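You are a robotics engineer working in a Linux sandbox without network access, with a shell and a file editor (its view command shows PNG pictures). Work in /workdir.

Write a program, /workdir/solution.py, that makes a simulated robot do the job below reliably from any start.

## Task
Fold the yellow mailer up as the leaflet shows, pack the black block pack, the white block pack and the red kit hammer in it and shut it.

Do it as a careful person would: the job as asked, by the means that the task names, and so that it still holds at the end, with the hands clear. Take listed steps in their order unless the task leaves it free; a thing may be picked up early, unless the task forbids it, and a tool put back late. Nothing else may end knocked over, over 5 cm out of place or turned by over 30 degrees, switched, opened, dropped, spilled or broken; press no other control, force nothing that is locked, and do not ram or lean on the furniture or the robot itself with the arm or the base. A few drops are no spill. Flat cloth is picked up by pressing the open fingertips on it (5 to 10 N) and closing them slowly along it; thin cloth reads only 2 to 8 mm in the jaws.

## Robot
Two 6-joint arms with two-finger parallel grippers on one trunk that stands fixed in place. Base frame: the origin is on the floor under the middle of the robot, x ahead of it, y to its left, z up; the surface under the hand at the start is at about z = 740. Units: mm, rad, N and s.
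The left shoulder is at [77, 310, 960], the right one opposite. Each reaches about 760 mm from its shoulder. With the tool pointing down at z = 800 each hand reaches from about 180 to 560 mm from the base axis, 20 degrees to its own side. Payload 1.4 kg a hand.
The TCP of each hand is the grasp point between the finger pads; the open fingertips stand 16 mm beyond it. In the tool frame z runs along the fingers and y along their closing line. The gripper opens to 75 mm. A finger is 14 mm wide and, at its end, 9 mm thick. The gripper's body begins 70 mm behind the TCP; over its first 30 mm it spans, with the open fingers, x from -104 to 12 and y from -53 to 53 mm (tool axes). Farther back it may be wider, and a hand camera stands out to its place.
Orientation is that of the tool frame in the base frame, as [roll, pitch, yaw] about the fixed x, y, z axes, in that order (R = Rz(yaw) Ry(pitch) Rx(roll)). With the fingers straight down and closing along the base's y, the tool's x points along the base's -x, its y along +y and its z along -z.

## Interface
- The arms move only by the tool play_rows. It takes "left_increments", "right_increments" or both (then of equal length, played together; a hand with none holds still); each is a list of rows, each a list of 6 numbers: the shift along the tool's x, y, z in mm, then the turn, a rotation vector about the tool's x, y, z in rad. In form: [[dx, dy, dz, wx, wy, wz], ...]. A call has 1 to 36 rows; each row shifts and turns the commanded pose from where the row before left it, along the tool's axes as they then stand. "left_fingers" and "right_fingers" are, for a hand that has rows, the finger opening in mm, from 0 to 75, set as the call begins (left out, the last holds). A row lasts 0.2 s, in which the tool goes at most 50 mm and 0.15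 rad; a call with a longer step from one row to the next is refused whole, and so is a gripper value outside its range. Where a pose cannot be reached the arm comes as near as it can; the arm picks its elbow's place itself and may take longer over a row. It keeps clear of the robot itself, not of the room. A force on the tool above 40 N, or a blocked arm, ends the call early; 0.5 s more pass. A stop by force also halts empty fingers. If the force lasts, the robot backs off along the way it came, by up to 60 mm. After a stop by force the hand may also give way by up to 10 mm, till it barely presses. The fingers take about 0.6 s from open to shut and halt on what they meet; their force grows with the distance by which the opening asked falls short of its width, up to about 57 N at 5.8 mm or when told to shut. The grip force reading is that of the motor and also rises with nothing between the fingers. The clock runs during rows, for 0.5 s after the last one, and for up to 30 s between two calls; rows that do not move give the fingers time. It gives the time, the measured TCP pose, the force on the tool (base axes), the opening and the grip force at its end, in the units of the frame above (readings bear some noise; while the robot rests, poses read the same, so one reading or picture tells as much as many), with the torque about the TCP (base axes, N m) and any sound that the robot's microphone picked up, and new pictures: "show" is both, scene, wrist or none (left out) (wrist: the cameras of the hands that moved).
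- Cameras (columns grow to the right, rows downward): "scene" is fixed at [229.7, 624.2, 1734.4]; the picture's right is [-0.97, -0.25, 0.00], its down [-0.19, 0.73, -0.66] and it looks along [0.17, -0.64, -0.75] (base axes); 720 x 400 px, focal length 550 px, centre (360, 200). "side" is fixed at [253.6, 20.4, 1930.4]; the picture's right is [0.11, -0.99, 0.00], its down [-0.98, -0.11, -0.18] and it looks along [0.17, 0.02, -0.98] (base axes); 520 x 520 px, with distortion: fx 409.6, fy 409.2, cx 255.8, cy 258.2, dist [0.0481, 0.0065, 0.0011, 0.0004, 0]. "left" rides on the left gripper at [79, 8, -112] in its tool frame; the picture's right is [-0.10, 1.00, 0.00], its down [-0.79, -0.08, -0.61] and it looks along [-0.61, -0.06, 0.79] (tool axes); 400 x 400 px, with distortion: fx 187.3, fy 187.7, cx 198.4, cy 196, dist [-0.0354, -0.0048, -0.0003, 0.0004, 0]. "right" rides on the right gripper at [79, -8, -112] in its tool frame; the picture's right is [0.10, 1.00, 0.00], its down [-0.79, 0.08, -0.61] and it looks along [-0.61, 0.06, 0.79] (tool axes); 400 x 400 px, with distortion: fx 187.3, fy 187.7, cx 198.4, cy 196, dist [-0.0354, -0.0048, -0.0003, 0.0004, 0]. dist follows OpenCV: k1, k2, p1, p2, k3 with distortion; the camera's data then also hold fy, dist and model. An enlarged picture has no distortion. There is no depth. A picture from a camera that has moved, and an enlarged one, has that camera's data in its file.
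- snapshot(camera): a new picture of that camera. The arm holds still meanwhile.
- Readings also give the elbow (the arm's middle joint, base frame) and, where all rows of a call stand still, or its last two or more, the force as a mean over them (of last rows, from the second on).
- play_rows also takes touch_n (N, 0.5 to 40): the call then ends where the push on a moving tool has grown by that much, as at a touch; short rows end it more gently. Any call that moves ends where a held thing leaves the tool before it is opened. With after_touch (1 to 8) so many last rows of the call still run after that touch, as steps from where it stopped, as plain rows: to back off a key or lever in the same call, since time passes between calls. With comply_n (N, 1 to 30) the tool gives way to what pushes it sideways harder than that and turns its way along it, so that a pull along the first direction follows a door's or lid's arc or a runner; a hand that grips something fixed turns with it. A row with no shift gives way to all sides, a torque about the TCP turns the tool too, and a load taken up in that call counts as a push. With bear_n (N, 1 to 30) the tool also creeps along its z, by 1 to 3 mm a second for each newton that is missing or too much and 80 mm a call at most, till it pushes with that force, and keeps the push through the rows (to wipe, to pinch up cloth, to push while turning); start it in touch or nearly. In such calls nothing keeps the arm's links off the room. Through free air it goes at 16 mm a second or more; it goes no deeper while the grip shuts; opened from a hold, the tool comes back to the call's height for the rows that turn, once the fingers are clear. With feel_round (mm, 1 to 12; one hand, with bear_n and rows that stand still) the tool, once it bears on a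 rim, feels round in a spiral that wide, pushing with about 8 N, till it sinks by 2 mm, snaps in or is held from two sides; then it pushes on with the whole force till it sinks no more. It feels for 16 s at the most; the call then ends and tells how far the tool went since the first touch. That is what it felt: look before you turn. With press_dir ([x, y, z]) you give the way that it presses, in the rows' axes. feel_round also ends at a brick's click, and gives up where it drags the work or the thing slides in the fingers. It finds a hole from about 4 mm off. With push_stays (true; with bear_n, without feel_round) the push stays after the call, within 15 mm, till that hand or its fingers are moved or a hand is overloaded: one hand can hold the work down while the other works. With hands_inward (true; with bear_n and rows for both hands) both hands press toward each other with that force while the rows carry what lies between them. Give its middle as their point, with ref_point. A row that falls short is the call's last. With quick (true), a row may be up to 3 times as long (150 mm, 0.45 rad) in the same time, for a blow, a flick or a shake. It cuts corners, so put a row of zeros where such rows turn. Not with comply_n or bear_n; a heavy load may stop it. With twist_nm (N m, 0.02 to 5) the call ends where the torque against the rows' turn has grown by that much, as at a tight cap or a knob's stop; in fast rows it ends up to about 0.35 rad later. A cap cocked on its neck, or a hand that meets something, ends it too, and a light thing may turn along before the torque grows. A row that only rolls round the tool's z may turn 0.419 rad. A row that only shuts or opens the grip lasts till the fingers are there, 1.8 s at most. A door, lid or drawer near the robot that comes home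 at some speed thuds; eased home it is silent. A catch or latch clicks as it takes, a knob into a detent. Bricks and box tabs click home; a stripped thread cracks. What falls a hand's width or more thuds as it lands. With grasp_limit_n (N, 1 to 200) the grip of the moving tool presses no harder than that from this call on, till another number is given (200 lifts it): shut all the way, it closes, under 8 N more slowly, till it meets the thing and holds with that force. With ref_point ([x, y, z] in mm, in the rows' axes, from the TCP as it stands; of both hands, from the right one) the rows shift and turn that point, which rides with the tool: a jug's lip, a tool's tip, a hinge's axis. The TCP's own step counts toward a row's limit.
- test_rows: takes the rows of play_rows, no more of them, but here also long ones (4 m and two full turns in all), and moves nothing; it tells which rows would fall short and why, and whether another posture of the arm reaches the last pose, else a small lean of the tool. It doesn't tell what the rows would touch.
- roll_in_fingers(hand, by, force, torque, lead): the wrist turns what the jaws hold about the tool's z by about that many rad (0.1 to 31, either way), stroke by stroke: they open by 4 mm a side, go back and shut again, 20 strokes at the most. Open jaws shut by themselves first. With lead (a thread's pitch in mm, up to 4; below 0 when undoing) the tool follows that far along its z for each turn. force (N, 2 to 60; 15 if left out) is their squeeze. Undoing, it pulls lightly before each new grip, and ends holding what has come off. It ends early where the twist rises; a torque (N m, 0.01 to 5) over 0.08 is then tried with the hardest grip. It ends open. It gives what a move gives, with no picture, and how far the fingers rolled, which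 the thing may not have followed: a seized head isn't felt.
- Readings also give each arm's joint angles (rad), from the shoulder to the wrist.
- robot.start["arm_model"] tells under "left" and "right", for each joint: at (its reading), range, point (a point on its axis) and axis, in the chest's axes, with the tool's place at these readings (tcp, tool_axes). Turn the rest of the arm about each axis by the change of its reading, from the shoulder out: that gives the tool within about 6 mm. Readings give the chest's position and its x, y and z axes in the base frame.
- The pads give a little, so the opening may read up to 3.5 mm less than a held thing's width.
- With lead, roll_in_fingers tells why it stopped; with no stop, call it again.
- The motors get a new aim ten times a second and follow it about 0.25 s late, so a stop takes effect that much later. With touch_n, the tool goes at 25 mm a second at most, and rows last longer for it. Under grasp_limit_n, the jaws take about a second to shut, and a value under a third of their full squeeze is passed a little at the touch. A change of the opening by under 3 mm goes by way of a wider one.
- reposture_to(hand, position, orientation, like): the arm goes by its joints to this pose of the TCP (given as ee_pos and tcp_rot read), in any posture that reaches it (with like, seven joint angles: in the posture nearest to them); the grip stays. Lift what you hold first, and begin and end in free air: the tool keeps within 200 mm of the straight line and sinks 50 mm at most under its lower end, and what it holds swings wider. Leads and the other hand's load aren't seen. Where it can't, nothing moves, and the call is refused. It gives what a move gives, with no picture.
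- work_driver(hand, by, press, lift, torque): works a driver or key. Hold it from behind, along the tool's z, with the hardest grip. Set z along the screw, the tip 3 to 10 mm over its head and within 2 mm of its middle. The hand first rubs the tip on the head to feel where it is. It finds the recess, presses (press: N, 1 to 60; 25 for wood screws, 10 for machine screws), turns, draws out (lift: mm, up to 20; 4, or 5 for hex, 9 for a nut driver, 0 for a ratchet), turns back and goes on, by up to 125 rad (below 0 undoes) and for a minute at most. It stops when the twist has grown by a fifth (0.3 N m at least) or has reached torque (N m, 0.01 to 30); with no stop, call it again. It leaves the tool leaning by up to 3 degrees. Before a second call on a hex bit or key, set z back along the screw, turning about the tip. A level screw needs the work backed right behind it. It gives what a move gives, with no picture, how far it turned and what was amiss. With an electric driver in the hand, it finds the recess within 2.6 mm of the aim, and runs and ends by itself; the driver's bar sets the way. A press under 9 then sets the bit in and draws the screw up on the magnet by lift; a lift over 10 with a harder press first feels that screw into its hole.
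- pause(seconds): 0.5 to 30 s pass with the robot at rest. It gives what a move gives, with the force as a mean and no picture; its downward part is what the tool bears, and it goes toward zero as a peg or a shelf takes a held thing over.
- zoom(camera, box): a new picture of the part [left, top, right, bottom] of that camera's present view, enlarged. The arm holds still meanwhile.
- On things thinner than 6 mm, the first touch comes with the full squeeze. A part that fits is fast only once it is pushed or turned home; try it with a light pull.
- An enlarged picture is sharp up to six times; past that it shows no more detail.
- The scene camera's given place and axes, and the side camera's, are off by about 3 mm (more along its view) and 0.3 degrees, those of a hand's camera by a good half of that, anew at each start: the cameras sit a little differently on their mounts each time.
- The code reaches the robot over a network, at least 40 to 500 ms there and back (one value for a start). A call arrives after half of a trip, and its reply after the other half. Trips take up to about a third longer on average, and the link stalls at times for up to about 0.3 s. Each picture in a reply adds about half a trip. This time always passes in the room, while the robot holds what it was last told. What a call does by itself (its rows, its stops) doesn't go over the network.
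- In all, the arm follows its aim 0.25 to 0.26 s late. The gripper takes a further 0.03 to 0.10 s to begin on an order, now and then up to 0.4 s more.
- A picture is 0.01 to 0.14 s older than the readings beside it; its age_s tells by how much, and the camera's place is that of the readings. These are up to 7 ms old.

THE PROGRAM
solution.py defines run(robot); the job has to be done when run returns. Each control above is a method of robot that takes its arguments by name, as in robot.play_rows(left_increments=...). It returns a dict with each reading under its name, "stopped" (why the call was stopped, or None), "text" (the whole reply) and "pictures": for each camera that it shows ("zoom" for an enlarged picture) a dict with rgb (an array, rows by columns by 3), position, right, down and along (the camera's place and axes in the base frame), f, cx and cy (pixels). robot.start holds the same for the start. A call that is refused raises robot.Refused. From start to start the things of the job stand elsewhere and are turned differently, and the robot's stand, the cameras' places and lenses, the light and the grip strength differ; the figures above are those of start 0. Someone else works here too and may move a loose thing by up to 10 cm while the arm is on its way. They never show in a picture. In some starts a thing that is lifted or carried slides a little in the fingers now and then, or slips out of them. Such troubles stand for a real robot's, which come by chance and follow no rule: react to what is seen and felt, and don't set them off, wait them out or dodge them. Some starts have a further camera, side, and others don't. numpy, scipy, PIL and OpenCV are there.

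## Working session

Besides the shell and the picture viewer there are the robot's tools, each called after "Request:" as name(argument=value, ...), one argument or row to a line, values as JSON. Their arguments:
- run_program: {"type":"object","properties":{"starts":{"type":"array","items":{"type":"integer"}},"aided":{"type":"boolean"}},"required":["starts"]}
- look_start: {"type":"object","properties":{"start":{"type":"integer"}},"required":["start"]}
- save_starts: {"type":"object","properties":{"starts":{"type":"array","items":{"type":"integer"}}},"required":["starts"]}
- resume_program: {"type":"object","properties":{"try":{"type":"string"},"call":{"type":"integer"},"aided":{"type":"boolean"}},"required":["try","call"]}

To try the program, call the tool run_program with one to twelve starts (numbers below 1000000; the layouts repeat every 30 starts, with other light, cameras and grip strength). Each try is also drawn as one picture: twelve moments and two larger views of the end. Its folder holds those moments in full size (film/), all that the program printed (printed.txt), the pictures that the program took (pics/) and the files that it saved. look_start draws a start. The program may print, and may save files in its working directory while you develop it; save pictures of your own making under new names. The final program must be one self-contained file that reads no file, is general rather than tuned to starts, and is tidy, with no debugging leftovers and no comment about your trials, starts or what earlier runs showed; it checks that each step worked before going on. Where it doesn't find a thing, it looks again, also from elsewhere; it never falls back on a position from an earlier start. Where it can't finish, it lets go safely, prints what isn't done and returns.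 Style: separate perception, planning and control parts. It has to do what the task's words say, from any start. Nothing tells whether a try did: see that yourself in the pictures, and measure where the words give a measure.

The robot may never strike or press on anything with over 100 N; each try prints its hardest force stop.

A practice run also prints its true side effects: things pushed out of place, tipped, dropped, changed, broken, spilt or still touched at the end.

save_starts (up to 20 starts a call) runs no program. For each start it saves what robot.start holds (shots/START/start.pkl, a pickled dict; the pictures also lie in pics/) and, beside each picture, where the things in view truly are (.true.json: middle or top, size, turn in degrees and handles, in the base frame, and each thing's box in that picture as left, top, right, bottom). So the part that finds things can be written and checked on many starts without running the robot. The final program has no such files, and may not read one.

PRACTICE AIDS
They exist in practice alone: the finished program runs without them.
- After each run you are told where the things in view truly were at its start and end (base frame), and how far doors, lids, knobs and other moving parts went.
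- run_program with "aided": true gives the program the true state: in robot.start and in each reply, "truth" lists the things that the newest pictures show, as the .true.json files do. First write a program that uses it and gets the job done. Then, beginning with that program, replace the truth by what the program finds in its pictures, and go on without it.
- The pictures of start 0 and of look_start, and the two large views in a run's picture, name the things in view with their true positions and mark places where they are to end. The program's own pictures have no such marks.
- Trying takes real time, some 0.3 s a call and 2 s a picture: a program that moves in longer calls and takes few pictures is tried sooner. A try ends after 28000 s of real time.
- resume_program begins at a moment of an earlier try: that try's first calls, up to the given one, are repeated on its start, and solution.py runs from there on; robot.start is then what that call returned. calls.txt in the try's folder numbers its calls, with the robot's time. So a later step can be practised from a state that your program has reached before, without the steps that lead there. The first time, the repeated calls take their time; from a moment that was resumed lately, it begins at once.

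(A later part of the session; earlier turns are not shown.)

```bash
cd /workdir/dev; cat lg.sh; wc -l p*.py; cat p8_job.py
```

```text
#!/bin/bash
# lg.sh run_start from-stage to-stage
sed -n "/^== $2 /,/^== ${3:-99} /p" /workdir/runs/$1/log.txt | grep -v '^    [0-9]* \(over\|away\|let go\|open\|off\) [^=]*$' | sed -E 's/ +/ /g; s/\[ /[/g; s/ [0-9]deg//; s/ [0-9.]+s$//; s/; the commanded pose.*//' | cut -c1-${4:-150}
   274 p0_geometry.py
    94 p1_card.py
   378 p2_sight.py
   150 p3_things.py
   286 p4_room.py
   586 p5_moves.py
   154 p6_arms.py
   193 p7_bench.py
   430 p8_job.py
    12 p9_run.py
    33 planx.py
  2590 total


# ---------------------------------------------------------------- the job

class Unfinished(Exception):
    """A part of the job that could not be done."""


class Job(Bench):
    """The leaflet's steps, then the packing, then the lid. Each step is measured, and tried again if it falls short."""

    def __init__(self, robot):
        super().__init__(robot)
        self.post = None

    def stages(self):
        return {
            "finding the mailer": self.survey,
            "bringing the blank into reach": self.fetch_blank,
            "folding up the front wall": self.fold_front_wall,
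            "folding up the back wall": self.fold_back_wall,
            **{f"folding the {side} ears in": partial(self.fold_ears, side) for side in ("right", "left")},
            **{f"rolling the {side} wall into its slots": partial(self.fold_flap, side) for side in ("left", "right")},
            **{"packing the " + name: partial(self.pack, name) for name in ITEMS},
            "folding the lid's wings and tuck": self.fold_lid,
            "shutting the lid": self.shut,
        }

    def carry_out(self, stage):
        """Carry out a stage. Each looks at the state first, so after trouble it can simply begin anew."""
        for tries_left in (2, 1, 0):
            try:
                return stage()
            except Trouble as trouble:
                if not tries_left:
                    raise
                print("Trouble:", trouble)
                self.withdraw()

    def achieve(self, done, action, hand, tries=8):
        """Act until the goal is met; `hand` looks at the outcome each time."""
        for _ in range(tries):
            if done():
                return
            try:
                action()
                self.look(hand)
            except Trouble as trouble:
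                self.recover(trouble, hand)
        if not done():
            raise Unfinished(f"{tries} tries fell short")

    def recover(self, trouble, hand):
        print("Trouble:", trouble)
        self.withdraw()
        try:
            self.look(hand, 3)
        except Trouble:
            self.park(hand)
            self.look(OTHER[hand], 3)

    def fold(self, name, least, action, hand):
        self.achieve(lambda: self.angles[name] >= least, action, hand)

    def rooms_at(self, place, work, carrier=None):
        """The room left to the card on its way to a place, and to the hands in their work there."""
        grip = self.stance(carrier).pose if carrier else None
        margins = [margin for hand, angles, steps in work
                   for margin in self.room(hand).changed(place=place, arm=NO_BALLS, angles=angles).margins(steps)]
        return [room for room, *_ in margins] + [self.room(carrier or "right").sliding(place, grip, self.carrying_tilt)]

    def best_place(self, seeds, work, carrier=None, strides=(16, 16, 4)):
        """A place near one of the seeds where the card stands free and there is room for the hands' work."""
        def score(*values):
            astray = np.linalg.norm((np.array(seeds) - values) * (1, 0.5, 5), axis=1).min()
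            return min(soft_least(self.rooms_at(table_place(*values), work, carrier)), 4) - 0.04 * astray

        return table_place(*search(score, seeds, strides, 4, rounds=3)[0])

    def survey(self):
        """Find the blank, learn the arms' errors from pictures of it, and map what else is on the table."""
        views = list(self.first_views)
        for hand, stations in (("right", (15, -30)), ("left", (15, 45))):
            for swing in stations:
                self.arms.glide(hand, [station(hand, swing, 320, 1030, 18)])
                views.append(self.arms.snapshot(hand))
            self.arms.glide(hand, [PARK[hand]])
        self.sight.find_blank(views, 240, 60)
        over_board = views[-2:]
        self.clutter = Clutter(views, self.place)
        for hand in ("right", "left"):
            for pose in varied_views(self.room(hand), self.mounts[hand], 13):
                with suppress(Trouble):
                    views.append(self.picture_from(hand, pose))
                    self.sight.learn(views[-1])
            self.park(hand)
        self.sight.anchor()
        for view in views:
            self.sight.aim_camera(view)
        self.clutter = Clutter(views, self.place)
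        for name, item in ITEMS.items():
            self.lying[name] = max((item.find(view, BOARD, (470, 200), 230) for view in over_board), key=lambda found: found[1])[0]

    def lift_flap(self, name, make, seeds, strides):
        """Span a flap. The outer finger pushes the blank a little, so its edge is where that finger is."""
        over, touch, slide, press, *lift = self.plan(self.room("right"), partial(make, self.angles), seeds, strides)
        outward = crease_frames({})[name][:3, 0]
        self.perform("right", [over, touch])
        self.steer("right", lambda state: -outward, (0, 7), 2, right=slide)
        pushed = outward @ (inverse(self.place) @ self.arms.tip("right") - press.ways[0].pose)[:3, 3]
        self.sight.place = self.place @ frame(origin=min(pushed, 0) * outward)
        self.perform("right", [press, *lift], approach=False)

    def wall_work(self):
        """The main steps of folding both walls, for judging a place."""
        flat = dict(self.angles, **{BACK_EAR: 45, "back": min(self.angles["back"], 38)})
        lifted, stood, raised = (dict(flat, front=angle) for angle in (22, 48, 84))
        work = [("right", flat, span_front(flat)[3:6]), ("right", lifted, stand_front(lifted)),
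                ("left", stood, raise_front_wall(stood, -50, 35, -1)[1:-1]), ("left", raised, raise_back_wall(raised, 22)[1:-2])]
        return work[np.searchsorted((16, 36, 72), self.angles["front"]):]

    def fetch_blank(self):
        """Bring the blank to where the left hand can swing both walls: by a fingertip first, then by an ear."""
        def ear_work():
            raised = dict(self.angles, **{BACK_EAR: 26})
            return [("right", self.angles, span_ear(self.angles)), ("right", raised, stand_ear(raised))]

        def lift_ear():
            if min(self.rooms_at(self.place, ear_work())[:-1]) < 4:
                yaw = heading(self.place)
                target = self.best_place([(*self.place[:2, 3], yaw), (335, -255, yaw)], ear_work(), strides=(16, 16, 0))
                shift = apply(inverse(self.place), target[:3, 3])
                self.attempt("right", lambda tilt: drag(shift, self.place[:3, :3].T @ rot_y(-tilt) @ DOWN), [(0,)], (5,))
                self.sight.place = target
                self.look("right")
            self.lift_flap(BACK_EAR, span_ear, [(-15,)], (6,))

        self.fold(BACK_EAR, 16, lift_ear, "right")
        self.bring_into_reach()

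    def bring_into_reach(self):
        """If the blank does not lie right for what is left of folding its walls, carry it there by its ear or its back wall."""
        def ear_stands():
            return self.angles[BACK_EAR] >= 36 or self.angles["back"] > 20

        def carry_by_ear():
            self.park("left")
            self.attempt("right", partial(stand_ear, self.angles), [(-15,)], (8,))
            target = self.best_place(WALL_PLACES, self.wall_work(), "right")
            if min(self.rooms_at(target, self.wall_work(), "right")) < 0:
                ready = dict(self.angles, **{BACK_EAR: 48})
                target = self.best_place([(340, -250, 16), (325, -230, 10)], [("left", ready, lift_back_wall(ready, 20))], "right")
            self.carry("right", target)
            self.release("right")
            self.expect({BACK_EAR: 49})
            self.park("right")

        def carry_by_wall():
            self.park("right")
            self.attempt("left", partial(lift_back_wall, self.angles), [(20,)], (6,), 6)
            self.carry("left", self.best_place(WALL_PLACES, self.wall_work(), "left"))
            self.release("left")
            self.expect({"back": 36, BACK_EAR: 39})

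        def carry():
            room = max(min(self.rooms_at(self.place, [("left", self.angles, lift_back_wall(self.angles, side))])[:-1]) for side in (8, 20, 32))
            (carry_by_wall if ear_stands() and (room > -4 or self.angles["back"] > 20) else carry_by_ear)()

        self.achieve(lambda: ear_stands() and min(self.rooms_at(self.place, self.wall_work())[:-1]) > -4, carry, "left")

    def fold_front_wall(self):
        def lift():
            self.bring_into_reach()
            self.park("left")
            self.lift_flap("front", span_front, [(40, 6)], (5, 2))
            self.expect({"front": 23})

        def stand():
            self.bring_into_reach()
            self.park("left")
            self.attempt("right", partial(stand_front, self.angles), [(45, 15)], (5, 6))
            self.release("right")
            self.expect({"front": 49})
            self.park("right")

        def swing_over():
            self.bring_into_reach()
            self.attempt("left", lambda along, side: raise_front_wall(self.angles, along, side, -1), [(-50, 35)], (6, 5), 6)
            self.release("left")
            self.expect({"front": 86, "left front ear": -13, "right front ear": -13})

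        self.fold("front", 16, lift, "right")
        self.fold("front", 36, stand, "left")
        self.fold("front", 72, swing_over, "left")

    def fold_back_wall(self):
        def swing_over():
            angles = self.angles
            steps = self.plan(self.room("left").changed(arm=NO_BALLS), partial(raise_back_wall, angles), [(22,)], (2,), -2)
            *there, further, ease, home = steps
            right = self.room("right").changed(arm=swept("left", self.place, there))
            pin = self.plan(right, lambda u, v, *lean: staying(press_on(angles, (u, v, CARD), leaning(*lean), 50, 9), there),
                            [(0, -215, -138, 20, 0)], (10, 10, 16, 8, 20))
            self.perform("right", pin[:-1])
            self.perform("left", there)
            self.lift_off("right")
            folded = self.angles
            over, touch, lean, off = self.plan(self.room("right"), lambda *lean: lean_on_wall(folded, leaning(*lean)),
                                               [(-110, 20, roll) for roll in (0, 90, -90, 180)], (16, 8, 20), 6)
            self.perform("right", [over, touch])
            self.play(right=lean, left=further)
            self.play(right=off, left=ease)
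            self.expect({"lid": 0})
            self.park("right")
            self.perform("left", [home], approach=False)
            self.release("left")
            self.expect({"back": 89, "lid": 0, "right back ear": -22})
            self.worked.update(("left wing", "right wing"))

        self.fold("back", 77, swing_over, "left")

    def take_to(self, holder, seed, work, *grip):
        """Have a hand hold the box at a place near the seed that suits the other hand's work; it may take two moves."""
        if self.holder != holder or self.post != seed:
            self.hold(holder, *grip)
            for _ in range(2):
                self.move_box(self.best_place([seed], work(), holder))
                if np.linalg.norm(self.place[:2, 3] - seed[:2]) < 45:
                    break
            self.post = seed
            self.look(OTHER[holder])

    def hold_for(self, side):
        """Have the other hand hold the box while this side is worked on, at a place that suits the next flap to roll."""
        flap = "right" if self.sight.locked else "left"

        def work():
            ready = dict(self.angles, **{f"{flap} {end} ear": 85 for end in ("front", "back")})
            held = hold_front_wall(ready, OTHER[flap], 88)[-1].ways[-1].pose
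            return [(flap, ready, roll_wall(ready, flap, 36)),
                    (OTHER[flap], ready, [Step("tip", [Way(held), Way(tipping(flap) @ held)], None, 3, touch=("front",))])]

        self.take_to(OTHER[side], FLAP_PLACES[flap], work, 88 if flap == "left" else 91)

    def fold_ears(self, side):
        s = SIGN[side]

        def push(name):
            def steps(a, b, c, d, e, f):
                return push_round(self.angles, name, (s * a, b, s * c), (s * d, e, s * f), most)

            self.hold_for(side)
            most = 146 if "back" in name or self.angles[name] > 50 else 138
            self.attempt(side, steps, *EAR_PUSHES[PANELS[name].parent], 6)
            self.expect({name: 84, "back": self.angles["back"] - 6 * ("back" in name)})

        for name in (f"{side} front ear", f"{side} back ear"):
            self.fold(name, 76, partial(push, name), side)

    def fold_flap(self, side):
        """Roll one side's flap over its ears, and press the tabs home."""
        s = SIGN[side]
        flap = [f"{side} {part}" for part in ("outer", "top", "inner")]
        self.arms.heard = ""

        def nudge():
            self.hold_for(side)
            self.attempt(side, lambda a, b, c: right_back_wall(self.angles, side, leaning(s * a, b, s * c)),
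                         [(90, 43, 70), (98, 80, 80)], (16, 8, 20), 3)
            self.expect({"back": 90})

        def roll():
            self.hold_for(side)
            self.fold_ears(side)
            self.fold("back", 85, nudge, side)
            if self.angles[flap[0]] > 32 and self.angles[flap[1]] + self.angles[flap[2]] > 35:
                self.attempt(side, lambda tilt: roll_again(self.angles, side, tilt, -8), [(24,)], (4,), 3)
            else:
                room = self.room(side)
                height = next((z for z in (24, 30) if room.score(roll_wall(self.angles, side, z)[:1]) > 4), 36)
                steps = self.plan(room, partial(roll_wall, self.angles, side, height), [(24,)], (4,), 3)
                self.go(side, self.place @ steps[0].ways[0].pose, 0)
                with self.tilted(tipping(side)):
                    self.perform(side, steps[:2], approach=False)
                self.perform(side, steps[2:], approach=False)
            listen()

        def latch():
            self.hold_for(side)
            if self.angles["back"] < 87:
                nudge()
            for move in (latch_wall, press_rim):
                if not listen():
                    self.attempt(side, lambda tilt: move(self.angles, side, tilt, -10), [(26,)], (4,), 3)
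            listen()

        def listen():
            if self.arms.heard.count("click") >= 2:
                locked = {f"{side} front ear": 90, f"{side} back ear": 90, **dict(zip(flap, (90, 84, 96)))}
                self.expect(locked)
                self.sight.locked = self.sight.locked | set(locked)
            return flap[0] in self.sight.locked

        def rolled():
            return self.angles[flap[0]] > 75 and sum(self.angles[name] for name in flap) > 240

        self.achieve(listen, lambda: latch() if rolled() else roll(), side)

    def pack(self, name):
        """Pick an item up with the left hand and lay it in the box."""
        item = ITEMS[name]

        def slot(flip, item=item):
            return item.slot @ frame(rot_z(180 * flip))

        def laying(pitch, flip, item=item):
            return put_down(item, slot(flip, item) @ grip_on(item, pitch, flip))

        def make_way():
            if self.holder:
                work = [("left", self.angles, laying(30, 0, other)) for other in ITEMS.values()]
                clear = min(-90, *(pose[1, 3] - 220 for pose in self.lying.values()))
                self.move_box(self.best_place([(380, clear, -18)], work, self.holder, (12, 4, 4)))
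                self.park(self.holder)
                self.park("right")
                self.look("left")

        def fetch():
            pose = self.spot(name)
            local = inverse(self.place) @ pose
            others = [item_balls(ITEMS[other], self.lying[other]) for other in ITEMS if other != name]
            room = self.room("left").changed(things=np.vstack(others))
            (pitch, flip, lean), margin = search(lambda *grip: room.score(pick_up(item, local, *grip) + laying(*grip[:2])),
                                                 [(pitch, flip, 0) for pitch in (18, 31) for flip in (0, 1)], (3, 0, 2), 5)
            steps = pick_up(item, local, pitch, flip, lean)
            too_far = min(room.reach(self.place @ step.ways[0].pose) for step in steps) < 4
            if too_far or min(gap for gap, what, _ in room.margins(steps) if what == "a thing") < 1:
                move = partial(pull_across if too_far else pull_along, item, local, apply(inverse(self.place), (60, 300, TABLE)))
                self.perform("left", self.plan(room, move, [(34, 180), (34, 0)], (4, 15), 5))
                return None
            self.perform("left", self.plan(room, lambda: steps + laying(pitch, flip), [()], ())[:1])
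            again, fit = item.find(self.arms.snapshot("left"), BOARD, pose[:2, 3], 40)
            if fit < 0.6 * item.sure or abs((inverse(pose) @ again)[1, 3]) > 7 or abs(sin(heading(again) - heading(pose))) > 0.2:
                return None
            self.perform("left", steps[1:], approach=False)
            return pitch, flip

        def lay(pitch, flip):
            grip = grip_on(item, pitch, flip)
            over = self.place @ laying(pitch, flip)[0].ways[0].pose
            self.go("left", over, cargo=item_balls(item, inverse(grip)))
            self.perform("left", laying(pitch, flip), approach=False)

        def transfer():
            make_way()
            grip = fetch()
            if grip:
                lay(*grip)
                self.lying[name] = self.place @ slot(grip[1])

        def packed():
            if np.linalg.norm((self.lying[name] - self.place)[:2, 3]) > 100:
                return False
            level = TABLE + item.slot[2, 3]
            pose, fit = item.find(self.view_over((*self.place[:2, 3], level)), level, self.place[:2, 3], 80)
            return fit > 0.7 * item.sure and (abs(apply(inverse(self.place) @ pose, item.outline)[:, :2]) < (68, 102)).all()

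        self.achieve(packed, transfer, "left")

    def fold_lid(self):
        def wing_steps(angles, side, lean=70, pitch=0):
            return fold_wing(angles, side, lean, pitch, 65)

        def hold(side):
            self.take_to(OTHER[side], (400, -90, 0), lambda: [(side, self.angles, wing_steps(self.angles, side, 64))], 91, SLANTS[OTHER[side]])

        def wing(side):
            hold(side)
            self.attempt(side, partial(wing_steps, self.angles, side), [(70, 0), (59, 2)], (8, 10), 3)

        def tuck():
            hold("left")
            self.attempt("left", lambda side: crease_tuck(self.angles, 70, side, 1), [(-32,)], (6,), 4)

        self.fold("right wing", 88, partial(wing, "right"), "right")
        self.fold("tuck", 60, tuck, "left")
        self.fold("left wing", 88, partial(wing, "left"), "left")

    def shut(self):
        def lead_in():
            if self.holder or self.angles["lid"] < 15 and gap(self.place, LID_PLACE) > (12, 0):
                self.hold(self.holder or "right", 91, SLANTS["right"])
                self.move_box(LID_PLACE)
                self.park(self.holder)
                self.look("left")
            angles = dict(self.angles, back=90.5, lid=self.angles["lid"] + self.angles["back"] - 90.5)
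            left = self.plan(self.room("left").changed(arm=NO_BALLS), lambda *lean: push_tuck(angles, lean[:3], lean[3:], 0),
                             [(104, 43, -110, 160, 30, -80)], (16, 8, 20) * 2, 5)
            right = self.plan(self.room("right").changed(arm=swept("left", self.place, left[2:])),
                              lambda *lean: steady_lid(angles, leaning(*lean), 0), [(-82, 47, -80), (-74, 37, 0)], (16, 8, 20), 6)
            self.perform("left", left[:1])
            self.steer("left", lambda state: -UP, (-0.5, 3), left=left[1])
            if (self.arms.aim("left") - self.arms.tip("left"))[2, 3] > 9:
                raise Trouble("the fingers have slid off the tuck")
            self.perform("right", right[:2])
            extra = 0
            for index in (2, 3):
                extra = self.steer("right", lambda state: crease_frames(state)["lid"][:3, 2], (-2, 4), extra, left=left[index], right=right[index])
            self.play(left=left[4], right=right[4])
            self.play(right=right[5])
            self.lift_off("right")
            self.park("right")

        def press():
            self.attempt("left", lambda *lean: press_lid(self.angles, leaning(*lean), 0), [(130, 25, 90), (130, 25, -90)], (16, 8, 20), 6)

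        def tuck_is_in():
            return self.angles["lid"] > 58 and self.angles["lid"] + self.angles["tuck"] > 158

        self.achieve(lambda: self.angles["lid"] >= 86, lambda: press() if tuck_is_in() else lead_in(), "left", tries=10)


FLAP_PLACES = {"left": (400, -255, -10), "right": (400, -150, -10)}
LID_PLACE = table_place(395, -95, 0)
SLANTS = {"left": 32, "right": 43}
WALL_PLACES = [(410, -260, 28), (410, -290, 28), (405, -235, 28)]
EAR_PUSHES = {
    "front": ([(110, 20, 15, 74, 30, 0), (116, 46, 240, 74, 45, 180), (100, 30, 180, 90, 45, 180), (100, 5, 0, 74, 30, 0)], (16, 8, 20) * 2),
    "back": ([(108, 58, 110, 118, 68, 90), (106, 36, 92, 118, 66, 88), (88, 24, 68, 118, 70, 90)], (16, 8, 20, 12, 8, 4)),
}
```

```bash
cd /workdir/dev; cat p5_moves.py
```

```text
# ---------------------------------------------------------------- planning: the moves that fold card

SETTING = 12
ON_CARD = (0.5, 6.5)
BACK_EAR = "left back ear"
LID_REACH, TUCK_REACH = 42, 40


def pressing(force, point):
    return wrench((0, 0, -force), point)


def jaws(panel, reach, along, lean, side, camera):
    """Fingertips at `reach` from a crease and `along` it, lying in a plane that stands `lean` degrees off `panel`.

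    The fingers point at the crease, slanted by `side` toward its +y; `camera` is the sign of the camera's y."""
    return panel @ frame(rot_y(-lean), (reach, along, 0)) @ frame(rot_z(-side) @ pointing((-1, 0, 0), (0, camera, 0)))


def span(angles, name, along, side, camera, lean, press, grip, hold=0):
    """Lift a flap off the table: one finger slides up to its edge and takes it, while the other pins the card behind the crease.

    The grip is kept just under what would make the pinning finger slip."""
    crease = crease_frames(angles)[name]
    outward, length = crease[:3, 0], PANELS[name].length
    opening = min(75, length + 6)
    start = jaws(crease, length + 1 - opening / 2, along, 88, side, camera)
    toe, heel = apply(crease, (length + 5, along, -CARD / 2)), apply(crease, (length - opening - 4, along, CARD / 2))
    touch = ("table", *PANELS)

    def turned(degrees):
        return hinge(heel, crease[:3, 1], -degrees) @ start

    def sliding(out):
        return Way(shifted(hinge(toe, crease[:3, 1], 1) @ start, out * outward), pressing(4, toe), angles)

    landing, up = sliding(6), dict(angles, **{name: lean})
    swing = [Way(turned(a), pressing(np.interp(a, (12, 32), (press, 14)), heel), dict(angles, **{name: a}))
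             for a in np.linspace(4, lean, 12)]
    return [
        Step("over", [Way(shifted(landing.pose, z * UP), angles=angles) for z in (60, 11)], opening, touch=touch),
        Step("touch", [Way(landing.pose), landing], opening, pace=3, touch=touch),
        Step("slide", [sliding(out) for out in np.linspace(0, -4, 6)], opening, pace=3, touch=touch),
        Step("press", [Way(start, wrench(-press * (UP + 0.2 * outward), start[:3, 3]))], opening, touch=touch),
        Step("close", [Way(start, pressing(press, start[:3, 3]))], 0, 70, grip=grip, touch=touch, rows=7, holds=(25, 80)),
        Step("span", swing, None, 70, touch=touch, hold=hold),
        Step("open", [Way(turned(lean), pressing(2, heel), up), Way(shifted(turned(lean), 5 * (UP - outward)))], 75, touch=touch),
        Step("away", [Way(shifted(turned(0.7 * lean), 60 * UP), angles=dict(angles, **{name: set_angle(lean)}))], 75,
             pace=20, touch=touch),
    ]


def seize(angles, name, to, depth, along, side, camera, grips=(200,), press=0, least=26):
    """Pinch a raised flap with jaws that stand at the angle `to`; as they shut, the flap rises to that angle."""
    crease = crease_frames(dict(angles, **{name: 0}))[name]
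    length = PANELS[name].length
    rest = angles[name]
    touch = ("table", name, PANELS[name].parent)

    def width(angle):
        return depth * np.tan(np.radians(to - angle)) + CARD

    def pose(angle, offset):
        edge = crease @ frame(origin=(length * cos(angle), 0, length * sin(angle)))
        return jaws(edge @ frame(rot_y(-to), rot_y(-to) @ (0, 0, offset - CARD / 2)), -depth, along, 0, side, camera)

    opening = min(75, max(least, width(rest) + 14))
    start = pose(rest, width(rest) / 2)
    load = pressing(press, apply(crease, (0, along, 0))) / (to - rest)
    steps = [Step("over", [Way(backed(start, depth + d), angles=angles) for d in (20, 4)], opening, touch=touch),
             Step("down", [Way(start)], opening, pace=5, touch=touch),
             Step("close", [Way(start)], 0, width(rest), grip=12, touch=touch, rows=5)]
    marks = np.linspace(rest, to, len(grips) + 1)
    for grip, low, high in zip(grips, marks, marks[1:]):
        ways = [Way(pose(a, width(a) / 2), (a - rest) * load, dict(angles, **{name: a})) for a in np.linspace(low, high, 6)]
        steps.append(Step("squeeze", ways, 0, width(high), grip=grip, touch=touch))
    steps[-1].holds = (0.5, 12)
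    return steps


def swing(name, course, reach, along, side, camera, loads, touch=()):
    """Carry a pinched panel through a course of crease angles."""
    ways = [Way(jaws(crease_frames(angles)[name], reach, along, 0, side, camera), load, angles)
            for angles, load in zip(course, loads)]
    return Step("swing", ways, None, 3, touch=(name, *touch), holds=(0.5, 12))


def let_go(way, opening, distance=55, touch=()):
    return [Step("let go", [Way(way.pose, angles=way.angles)], opening, touch=touch, rows=2),
            Step("away", [Way(backed(way.pose, distance))], opening, pace=15, touch=touch)]


def course(angles, names, marks, stride=6):
    """Crease angles from mark to mark, in small strides."""
    marks = np.array(marks, float).reshape(len(marks), -1)
    rows = [marks[0]]
    for a, b in zip(marks, marks[1:]):
        rows += list(np.linspace(a, b, int(np.ceil(abs(b - a).max() / stride)) + 1)[1:])
    return [dict(angles, **dict(zip(names, row))) for row in rows]


def holding(angles, kept, names):
    """The moments that hold these creases at their angles."""
    frames = crease_frames(angles)
    return wrench(moment=sum(-frames[n][:3, 1] * crease_moment(n, angles[n], kept.get(n, 0)) for n in names))


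def swing_back_wall(marks, angles, side, kept=0, stride=6):
    """Carry the back wall by its pinched left ear past marks of the wall's and the ear's angles."""
    def load(state):
        press = np.interp(crease_moment("back", state["back"], kept), (0, 270, 400, 440), (1, 2, 6, 9))
        return holding(state, {"back": kept}, ("back",)) + wrench((-0.2 * press, 0, -press), (66.5, 106, 0))

    states = course(angles, ("back", BACK_EAR), marks, stride)
    return swing(BACK_EAR, states, 45, -52, side, 1, [load(state) for state in states])


def seize_back_wall(angles, side):
    """The steps that pinch the back wall's left ear, and the wall's and the ear's angles then."""
    to = max(angles[BACK_EAR] + 3, np.interp(angles["back"], (0, 30), (52, 35)))
    return seize(angles, BACK_EAR, to, PANELS[BACK_EAR].length - 45, -52, side, 1), (angles["back"], to)


def lift_back_wall(angles, side):
    """Bend the back wall up part of the way, which makes the blank shorter, but so far that the lid cannot tip it over."""
    steps, start = seize_back_wall(angles, side)
    if angles["back"] > 31:
        return steps
    return steps + [swing_back_wall([start, (35, 35), (90, 24)], angles, side),
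                    swing_back_wall([(90, 24), (44, 38)], angles, side, kept=43)]


def raise_back_wall(angles, side):
    """Swing the back wall far over by its left ear, so that it springs back to nearly upright."""
    steps, start = seize_back_wall(angles, side)
    marks = [(30, 35), (60, 15), (90, 0), (115, -15), (135, -32), (148, -45)]
    further = swing_back_wall([(148, -45), (154, -45)], angles, side, stride=2)
    for way in further.ways:
        way.load = pressing(3, (66.5, 106, 0))
    return steps + [swing_back_wall([start] + [mark for mark in marks if mark[0] > start[0] + 12], angles, side), further,
                    Step("ease", further.ways[::-1], None, 3, pace=6, touch=further.touch),
                    swing_back_wall([(142, -40), (120, -22), (92, -8)], angles, side, kept=86, stride=10)]


def lean_on_wall(angles, rotation, along=-45, force=18, reach=56):
    """Press on the back wall while the other hand holds it folded over, and let go of it again."""
    def way(back, push):
        state = dict(angles, back=back, lid=min(0, 1.8 * (150 - back)))
        panel = crease_frames(state)["back"]
        load = wrench(push * np.array([-sin(11), 0, -cos(11)]), apply(panel, (reach, along, 0)))
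        return Way(fingertip_on(panel, reach, along, rotation), load, state)

    start, touch = way(138, 0).pose, ("back", "lid")
    lean = [way(back, push) for back, push in zip(np.linspace(142, 158, 5), np.linspace(8, force, 5))]
    return [Step("over", [Way(backed(start, d), angles=dict(angles, back=140)) for d in (60, 12)], 0, touch=touch),
            Step("touch", [way(140, 5), lean[0]], 0, pace=4, touch=touch),
            Step("lean", lean[1:], 0, pace=4, touch=touch, hold=SETTING),
            Step("off", [way(150, 8), way(142, 2), Way(start), Way(backed(start, 70))], 0, pace=6, touch=touch)]


def raise_front_wall(angles, along, side, camera, to=88, depth=24):
    """Swing the front wall far over, so that it springs back to nearly upright."""
    over = course(angles, ("front",), [to, 152])
    back = course(angles, ("front",), [152, 88], 10)[1:]
    reach = PANELS["front"].length - depth

    def load(state, kept):
        press = np.interp(crease_moment("front", state["front"], kept), (0, 270, 440), (1, 4, 9))
        return holding(state, {"front": kept}, ("front",)) + pressing(press, (-66.5, -along, 0))

    grips = (20, 32, 200) if to - angles["front"] > 50 else (200,)
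    there, home = (swing("front", part, reach, along, side, camera, [load(state, kept) for state in part])
                   for part, kept in ((over, 0), (back, 86)))
    there.hold = SETTING
    return seize(angles, "front", to, depth, along, side, camera, grips) + [there, home]


def stand_up(angles, name, along, side, camera, press, to):
    """Pinch a flap that stands a little off the table and fold it past upright; it ends held at its ease."""
    depth = np.clip(PANELS[name].length * sin(angles[name]) - 7, 17, 21)
    there, back = course(angles, (name,), [to, 102]), course(angles, (name,), [102, 60], 14)[1:]
    down = pressing(press, apply(crease_frames(angles)[name], (0, along, 0)))
    loads = [holding(state, {name: kept}, (name,)) + down for part, kept in ((there, 0), (back, 50)) for state in part]
    return seize(angles, name, to, depth, along, side, camera, (24, 200), press=press) + [
        swing(name, there + back, PANELS[name].length - depth, along, side, camera, loads)]


def span_ear(angles, side=-15):
    return span(dict(angles, **{BACK_EAR: 0}), BACK_EAR, -35, side, 1, 60, 19, 13)


def stand_ear(angles, side=-15):
    return stand_up(angles, BACK_EAR, -28, side, 1, 0.5, 68)


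def span_front(angles, along=30, side=9):
    return span(dict(angles, front=0), "front", along, side, -1, 46, 21, 15, SETTING)


def stand_front(angles, along=30, side=15):
    return stand_up(angles, "front", along, side, 1, 3, 66)


def pinch(angles, name, reach, along, side, camera, opening=36):
    """Take hold of a panel that stands free."""
    pose = jaws(crease_frames(angles)[name], reach, along, 0, side, camera)
    return [Step("over", [Way(backed(pose, 70), angles=angles), Way(backed(pose, 35))], opening),
            Step("down", [Way(pose)], opening, pace=7, touch=(name,)),
            Step("close", [Way(pose)], 0, 3, grip=200, touch=(name,), rows=6, holds=ON_CARD)]


def hold_front_wall(angles, hand, to, side=32):
    """Pinch the front wall near one end and set it upright, so that the hand can hold and carry the box."""
    states, s = course(angles, ("front",), [angles["front"], to + 0.01]), SIGN[hand]
    grip = (47, -58 * s, side * s, -s)
    return pinch(angles, "front", *grip) + [swing("front", states, *grip, [NO_LOAD] * len(states))]


def drag(shift, rotation, force=9):
    """Slide the flat blank over the table under the shut fingertips."""
    start, touch = frame(rotation, (0, 0, 3)), ("table", *PANELS)
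    end = shifted(start, shift + min(0.3 * np.linalg.norm(shift), 18) * unit(shift))

    def way(pose, press, pull=0):
        return Way(pose, wrench(pull * unit(shift) - press * UP, pose[:3, 3]))

    return [Step("over", [Way(shifted(start, z * UP)) for z in (60, 10)], 0, touch=touch),
            Step("press", [Way(start), way(start, force)], 0, pace=3, touch=touch),
            Step("drag", [way(pose, force, 0.4 * force) for pose in (start, end)], 0, pace=8, touch=touch),
            Step("off", [way(end, force / 2), Way(end), Way(shifted(end, 50 * UP))], 0, touch=touch)]


def fingertip_on(panel, reach, along, rotation, middle=0, half=8):
    """The pose in which a fingertip, turned so, touches a panel's underside at this point.

    The tip lies within `half` of `middle` on the closing line: by default it is that of the shut fingers."""
    normal = panel[:3, 2]
    support = abs(normal @ rotation) @ (7, half, 0)
    return frame(rotation, apply(panel, (reach, along, -CARD / 2)) - support * normal - middle * rotation[:, 1])


def leaning(toward, tilt, roll):
    """A hand that leans by `tilt` toward a heading; with no roll its camera is on the upper side."""
    return rot_z(toward) @ rot_y(tilt) @ DOWN @ rot_z(roll)


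def push_way(state, name, reach, along, rotation, moments=None, middle=0, half=8):
    """A fingertip on a panel's underside that puts these moments on creases, as far as its friction lets it."""
    frames = crease_frames(state)
    panel = frames[name]
    pose = fingertip_on(panel, reach, along, rotation, middle, half)
    if not moments:
        return Way(pose, angles=state)
    point = apply(panel, (reach, along, 0))
    normal, slide = moments[name] / reach * panel[:3, 2], np.zeros(3)
    for other, moment in moments.items():
        if other != name:
            lever = np.cross(point - frames[other][:3, 3], frames[other][:3, 1])
            flat = lever - lever @ panel[:3, 2] * panel[:3, 2]
            slide += flat * (moment - lever @ normal) / (flat @ flat + 100)
    slide *= min(1, 0.65 * np.linalg.norm(normal) / (np.linalg.norm(slide) + 1e-9))
    return Way(pose, wrench(normal + slide, point), state)


def between(first, last, share):
    return leaning(*(first + np.subtract(last, first) * np.clip(share, 0, 1)))


def push_round(angles, name, first, last, most, reach=48, along=24):
    """Push an ear round with the shut fingers, and ease off as it springs back."""
    kept, rest = set_angle(most, held=True), angles[name]
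    along = np.copysign(along, PANELS[name].corners[:, 1].mean())

    def way(angle, kept=None):
        moments = None if kept is None else {name: crease_moment(name, angle, kept)}
        if moments:
            moments[PANELS[name].parent] = 25
        return push_way(dict(angles, **{name: angle}), name, reach, along, between(first, last, angle / most), moments)

    start, end = shifted(way(rest).pose, -23 * crease_frames(angles)[name][:3, 2]), way(kept - 17).pose
    there = Step("push", [way(a, rest) for a in np.linspace(rest, most, 18)], 0, touch=(name,), hold=SETTING)
    beside = shifted(start, 26 * crease_frames(angles)[name][:3, 0])
    return [Step("over", [Way(backed(beside, 60), angles=angles), Way(backed(beside, 30)), Way(beside), Way(start)], 0), there,
            Step("back", [way(a, kept) for a in np.linspace(most, kept, 6)], 0, touch=(name,)),
            Step("away", [Way(end), Way(backed(end, 70))], 0, pace=15, touch=(name,))]


def crease_tuck(angles, along, side, camera, most=122, lid=-32, depth=38):
< truncated lines 291-344 >
...height, tilt=24, along=-8, low=50):
    """Push a side flap up and over the ears from below, then straddle it and squeeze its tabs into their slots."""
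    s = SIDES[side]
    names = [f"{side} {part}" for part in ("outer", "top", "inner")]
    touch = (*names, f"{side} front ear", f"{side} back ear")

    def way(outer, top, inner, lean, opening, pushing=1.0):
        state = dict(angles, **dict(zip(names, (outer, top, inner))))
        frames = crease_frames(state)
        panel = frames[names[2]]
        rotation = rot_x(-s * lean) @ rot_y(-np.interp(outer, (15, 70), (0, tilt))) @ DOWN
        reach = np.interp(outer + top + inner, (30, 70, 200, 270), (55, 52, 52, 45))
        point = apply(panel, (reach, -s * along, 0))
        arms = [np.cross(point - frames[n][:3, 3], (s, 0, 0))[1:] for n in names[::2]]
        moments = -np.interp(outer, (0, 80, 90), (50, 170, 290)), -np.interp(top, (0, 14), (0, 140))
        force = np.r_[0, np.linalg.lstsq(np.array(arms), moments, rcond=0.2)[0]]
        pose = fingertip_on(panel, reach, -s * along, rotation, -s * (opening / 2 + 4), 4)
        return Way(pose, wrench(pushing * force, point), state)

    def stretch(name, first, last, count, **options):
        return Step(name, [way(*row) for row in np.linspace(first, last, count + 1)[1:]], last[4], touch=touch, slack=20, **options)

    marks = [(20, 5, 4, low, 0, 1), (54, 7, 7, 23, 0, 1), (71, 7, 7, 23, 75, 1), (90, 12, 12, 23, 75, 1),
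             (90, 45, 14, 23, 75, 1), (90, 78, 14, 23, 75, 1), (90, 86, 44, 10, 75, 1),
             (90, 88, 60, 4, 50, 0.6), (90, 90, 74, 0, 27, 0.3), (90, 90, 90, 0, 8, 0)]
    under = way(*marks[0]).pose
    under = shifted(under, (0, 0, height - under[2, 3]))
    squeeze = stretch("squeeze", marks[-2], marks[-1], 3, grip=200, rows=9)
    squeeze.fingers = 0
    return [Step("over", [Way(shifted(under, (0, s * 48, z)), angles=angles) for z in (76 - height, 0)], 0),
            Step("under", [Way(under)], 0, touch=touch),
            *(stretch("roll", a, b, 1 + (a[4] == b[4]) * int(sum(b[:3]) - sum(a[:3])) // 7) for a, b in zip(marks, marks[1:-1])),
            squeeze, *seat_tabs(squeeze.ways[-1].pose, touch)]


def roll_again(angles, side, tilt, along):
    """Raise the wall of a flap that is curled already with the outer finger, and bring the rest down with the inner one."""
    s = SIDES[side]
    names = [f"{side} {part}" for part in ("outer", "top", "inner")]
    rest, curl = angles[names[0]], np.array([angles[name] for name in names[1:]])

    def way(outer, share, reach, lean, opening, push, press):
        state = dict(angles, **dict(zip(names, (outer, *(curl + share * ((90, 75) - curl))))))
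        wall = crease_frames(state)[names[0]]
        rotation = rot_x(-s * (lean + 90 - outer)) @ rot_y(-tilt) @ DOWN
        pose = fingertip_on(wall, reach, -s * along, rotation, s * (opening / 2 + 4), 4)
        return Way(pose, wrench(push * wall[:3, 2] - press * UP, pose[:3, 3]), state)

    marks = [(rest - 9, 0, 58, 26, 62, 0, 0), (rest, 0, 58, 26, 62, 1, 0), (90, 0, 56, 26, 62, 4, 0),
             (90, 0.45, 34, 15, 58, 4, 3), (90, 0.8, 24, 4, 46, 3, 3), (90, 1, 26, 0, 27, 1.5, 1)]
    latch = latch_wall(angles, side, tilt, along)[2:]
    start = way(*marks[0]).pose
    return [Step("over", [Way(backed(start, d), angles=angles) for d in (60, 25, 0)], 62, touch=latch[0].touch),
            *(Step("roll", [way(*row) for row in np.linspace(a, b, 6)[1:]], b[4], pace=7, touch=latch[0].touch, slack=20)
              for a, b in zip(marks, marks[1:])), *latch]


def seat_tabs(pose, touch):
    """Hold a double wall lightly and let the fingers slide down it, so that they take its tabs into their slots."""
    high, low, load = shifted(pose, 5 * UP), shifted(pose, -8 * UP), wrench((3, 0, -21), pose[:3, 3])
    return [Step("again", [Way(pose), Way(high)], 13, touch=touch, rows=3),
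            Step("grip", [Way(high)], 0, 8, grip=12, touch=touch, rows=6, holds=(6, 14)),
            Step("seat", [Way(high, load / 2), Way(low, load)], None, 8, pace=4, touch=touch),
            Step("ease", [Way(low)], None, 8, touch=touch),
            Step("let go", [Way(pose)], 36, touch=touch, rows=2),
            Step("away", [Way(backed(pose, d)) for d in (40, 80)], 36, pace=15, touch=touch)]


def latch_wall(angles, side, tilt, along):
    """Straddle a rolled wall whose tabs have not gone home, squeeze it and seat them."""
    pose = frame(rot_y(-tilt) @ DOWN, (along, SIDES[side] * 105, 27))
    touch = [f"{side} {part}" for part in ("outer", "top", "inner", "front ear", "back ear")]
    return [Step("over", [Way(backed(pose, d), angles=angles) for d in (85, 60)], 50, touch=touch),
            Step("down", [Way(pose)], 50, pace=7, touch=touch, slack=20),
            Step("squeeze", [Way(pose)], 0, 8, grip=200, touch=touch, rows=7), *seat_tabs(pose, touch)]


def press_on(angles, point, rotation, opening, force, touch=("table", *PANELS)):
    """Set the fingertips down on a point and press."""
    pose = frame(rotation, np.add(point, (0, 0, abs(rotation[2]) @ (7, opening / 2 + 8, 0))))
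    return [Step("over", [Way(shifted(pose, z * UP), angles=angles) for z in (60, 12)], opening, touch=touch),
            Step("press", [Way(pose), Way(pose, pressing(force, point))], opening, pace=3, touch=touch)]


def closing_forces(state, rest):
    """The forces on the tuck and on the lid that bend both from their rest to these angles and leave the box where it is."""
    frames = crease_frames(state)
    push = (crease_moment("tuck", state["tuck"], rest["tuck"]) + 40) / TUCK_REACH
    spring = min(125 + 2.6 * state["lid"], 110 + 5.4 * (state["lid"] - rest["lid"]))
    missing = spring - push * (TUCK_REACH + PANELS["lid"].length * cos(state["tuck"]))
    on_tuck, on_lid = push * frames["tuck"][:3, 2], max(3, missing / LID_REACH) * frames["lid"][:3, 2]
    drag = np.clip((on_tuck + on_lid)[0], 0, 0.3 * np.linalg.norm(on_lid))
    return on_tuck, on_lid + drag * frames["lid"][:3, 0]


def tuck_course(angles, most=116):
    """The lid's and the tuck's angles while the lid is lowered, while the tuck is folded under, and while it goes in."""
    names, lid, tuck = ("lid", "tuck"), angles["lid"], angles["tuck"]
    low = max(42, lid + 3)
    ready, under = (low, min(tuck + 17, 100)), (max(50, low), most)
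    return (course(angles, names, [(lid, tuck), (0.8 * lid + 0.2 * low, tuck + 13), ready], 5),
            course(angles, names, [ready, under], 4), course(angles, names, [under, (68, most)], 3)[1:])


def push_tuck(angles, first, last, along):
    """Bring the lid down by its tuck, fold the tuck under with the shut fingers and lead it in behind the front wall."""
    def way(state, force=(0, 0, 0)):
        rotation = between(first, last, (state["tuck"] + state["lid"] - 50) / 120)
        pose = fingertip_on(crease_frames(state)["tuck"], TUCK_REACH, along, rotation)
        return Way(pose, wrench(force, pose[:3, 3]), state)

    def lowering(state):
        force = np.interp(state["lid"] - angles["lid"], (0, 10, 20, 32), (0, 1.6, 2.3, 3.2))
        return -force * rot_y(min(0, 114 - state["lid"] - state["tuck"])) @ UP

    lower, fold, enter = tuck_course(angles)
    start, end = shifted(way(angles).pose, -14 * crease_frames(angles)["tuck"][:3, 2]), way(dict(enter[-1], tuck=100)).pose
    return [Step("over", [Way(shifted(start, 35 * UP), angles=angles), Way(start)], 0),
            Step("lower", [way(state, lowering(state)) for state in lower], 0, touch=("tuck",)),
            Step("fold", [way(state, closing_forces(state, angles)[0]) for state in fold], 0, touch=("tuck",)),
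            Step("enter", [way(state, closing_forces(state, angles)[0]) for state in enter], 0, touch=("tuck", "front")),
            Step("away", [Way(backed(shifted(end, (-x, 0, 4)), d), angles=dict(enter[-1], tuck=103))
                          for x, d in ((0, 0), (10, 15), (10, 60))], 0, touch=("tuck",))]


def steady_lid(angles, rotation, along):
    """Hold the box by its lid, and lower the lid, while the other hand works on the tuck."""
    def way(state, force=None):
        pose = fingertip_on(crease_frames(state)["lid"], LID_REACH, along, rotation)
        return Way(pose, wrench(closing_forces(state, angles)[1] if force is None else force, pose[:3, 3]), state)

    _, fold, enter = tuck_course(angles)
    start = way(fold[0], (0, 0, 0))
    normal = crease_frames(fold[0])["lid"][:3, 2]
    return [Step("over", [Way(shifted(start.pose, -d * normal), angles=fold[0]) for d in (50, 10)], 0, touch=("lid",)),
            Step("press", [start, way(fold[0], (-0.7, 0, -2.5))], 0, pace=3, touch=("lid",)),
            Step("fold", [way(state) for state in fold], 0, touch=("lid",)),
            Step("enter", [way(state) for state in enter], 0, touch=("lid",)),
            Step("stay", [way(enter[-1], (-1.5, 0, -9))] * 3, 0, touch=("lid",)),
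            Step("sink", [way(dict(angles, lid=84, tuck=95), (-1, 0, -10.5))], 0, pace=4, touch=("lid",))]


def press_lid(angles, rotation, along, reach=112, force=8):
    """Press the lid shut and keep it down until its crease has set."""
    def way(lid, push):
        state = dict(angles, lid=lid, tuck=np.interp(lid, (62, 90), (106, 90)))
        panel = crease_frames(state)["lid"]
        return Way(fingertip_on(panel, reach, along, rotation), pressing(push, apply(panel, (reach, along, 0))), state)

    start, end = way(angles["lid"] - 8, 0).pose, way(90, 0).pose
    down = Step("shut", [way(lid, 4) for lid in np.linspace(angles["lid"], 90, 8)] + [way(90, force)], 0, pace=6, touch=("lid", "tuck"))
    down.hold = SETTING
    return [Step("over", [Way(shifted(start, 40 * UP), angles=angles), Way(start)], 0), down,
            Step("away", [Way(end), Way(shifted(end, 70 * UP))], 0, pace=6, touch=("lid", "tuck"))]


def right_back_wall(angles, side, rotation, along=60):
    """Nudge the back wall upright by a wing of the lid, so that its ears no longer prop up the side wall's rim."""
    name = f"{side} wing"
    reach = np.interp(angles[name], (-20, -5), (50, 34))

    def way(back, bend):
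        state = dict(angles, back=back, lid=angles.get("lid", 0) + bend, **{name: angles.get(name, 0) + bend})
        return push_way(state, name, reach, -SIDES[side] * along, rotation, {name: 3 * max(bend, 0)})

    sagged = min(angles["back"], 82)
    wing = crease_frames(dict(angles, back=sagged))[name]
    start = shifted(way(sagged, 0).pose, -19 * wing[:3, 2])
    beside = shifted(start, 40 * wing[:3, 0])
    return [Step("over", [Way(backed(beside, 30), angles=dict(angles, back=sagged)), Way(beside), Way(start)], 0),
            Step("nudge", [way(sagged, 0), way(88, 4), way(88, 14), way(88, 0)], 0, pace=6, touch=(name,)),
            Step("away", [Way(way(78, -4).pose), Way(beside), Way(backed(beside, 30))], 0, pace=15, touch=(name,))]


def press_rim(angles, side, tilt, along, force=20):
    """Press a double wall down by its rim, so that its tabs click home."""
    point = (along, SIDES[side] * 101, 75)
    touch = [f"{side} {part}" for part in ("outer", "top", "inner", "front ear", "back ear")]
    steps = press_on(angles, point, rot_y(-tilt) @ DOWN, 0, force, touch)
    steps[0].ways[0].pose = backed(steps[0].ways[1].pose, 25)
    on = steps[1].ways[0].pose
    return steps + [Step("off", [Way(on), Way(backed(on, 35))], 0, pace=6, touch=touch)]


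# ---------------------------------------------------------------- planning: the moves that pack

def grip_on(item, pitch, flip, lean=0):
    """The fingertips' pose in an item's frame when they hold it low down, leaning by `pitch` along it."""
    rotation = rot_x(lean) @ rot_z(180 * flip) @ rot_y(-pitch) @ DOWN
    lowest = abs(rotation[2]) @ (7, item.width / 2 + 8, 0)
    return frame(rotation, (item.grip_at + 6 * rotation[0, 2], 0, lowest + 1))


def item_balls(item, pose):
    """Spheres along an item's outline."""
    return moved_balls(pose, np.c_[item.outline + (0, 0, 11), np.full(len(item.outline), 2)])


def pick_up(item, pose, pitch, flip, lean):
    """Lift an item; the fingertips are set down lightly on what it lies on."""
    grip, opening = pose @ grip_on(item, pitch, flip, lean), min(75, item.width + 24)
    touch, holds = ("table", "floor", "clutter"), (item.width - 6, item.width + 5)
    low = Way(grip, pressing(2, grip[:3, 3]))
    return [Step("over", [Way(shifted(grip, 60 * UP))], opening, touch=touch),
            Step("down", [Way(shifted(grip, 25 * UP)), Way(grip), low], opening, pace=6, touch=touch, slack=13),
            Step("close", [low], 0, item.width, grip=35, touch=touch, rows=7, holds=holds),
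            Step("lift", [Way(shifted(grip, z * UP)) for z in (0, 15, 60)], None, item.width, touch=touch, holds=holds)]


def put_down(item, grip):
    """Lower an item into the box until the fingertips are at `grip`, and let it go."""
    opening, touch, holds = max(26, item.width + 8), ("table", "floor"), (item.width - 6, item.width + 5)
    high = shifted(grip, (102 - grip[2, 3]) * UP)
    return [Step("over", [Way(high)], None, item.width, touch=touch, holds=holds),
            Step("down", [Way(blend(grip, high, share)) for share in (0.7, 0.4, 0.15)] + [Way(grip, pressing(1, grip[:3, 3]))],
                 None, item.width, pace=7, touch=touch, slack=25),
            Step("open", [Way(grip)], opening, touch=touch, rows=3),
            Step("away", [Way(blend(grip, high, share)) for share in (0.3, 1)], opening, touch=touch)]


def pull(side, distance, opening, toward, tilt, roll):
    """Hook the fingers behind an item and pull it; `side` is a frame at the foot of its side, and its x points the way."""
    start = side @ frame(leaning(toward, tilt, roll), (-15 - 14 * np.tan(np.radians(tilt)) * max(cos(toward), 0), 0, 4 + 7 * sin(tilt)))
    end, touch = shifted(start, (distance + 8) * side[:3, 0]), ("table", "clutter")
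    clear = shifted(end, -10 * side[:3, 0])
    return [Step("over", [Way(shifted(start, 50 * UP))], opening, touch=touch),
            Step("down", [Way(start)], opening, pace=6, touch=touch),
            Step("pull", [Way(blend(start, end, share)) for share in (0.3, 0.6, 1)], opening, pace=6, touch=touch),
            Step("away", [Way(clear), Way(shifted(clear, 50 * UP))], opening, touch=touch)]


def pull_across(item, pose, goal, tilt, roll):
    """Pull an item that lies too far off across its length, toward a point."""
    way_round = np.sign(pose[:3, 1] @ (goal - pose[:3, 3]))
    return pull(pose @ frame(rot_z(90 * way_round), (item.grip_at, -way_round * item.width / 2, 0)), 40, 40, 0, tilt, roll)


def pull_along(item, pose, goal, tilt, roll):
    """Pull an item out from beside its neighbour along its length, toward a point."""
    way_round = np.sign(pose[:3, 0] @ (goal - pose[:3, 3]))
    side = pose @ frame(rot_z(90 - 90 * way_round), (-way_round * item.outline[:, 0].max(), 0, 0))
    x, y, _ = apply(inverse(side), goal)
    return pull(side, 60, 0, np.degrees(np.arctan2(y, x)), tilt, roll)
```

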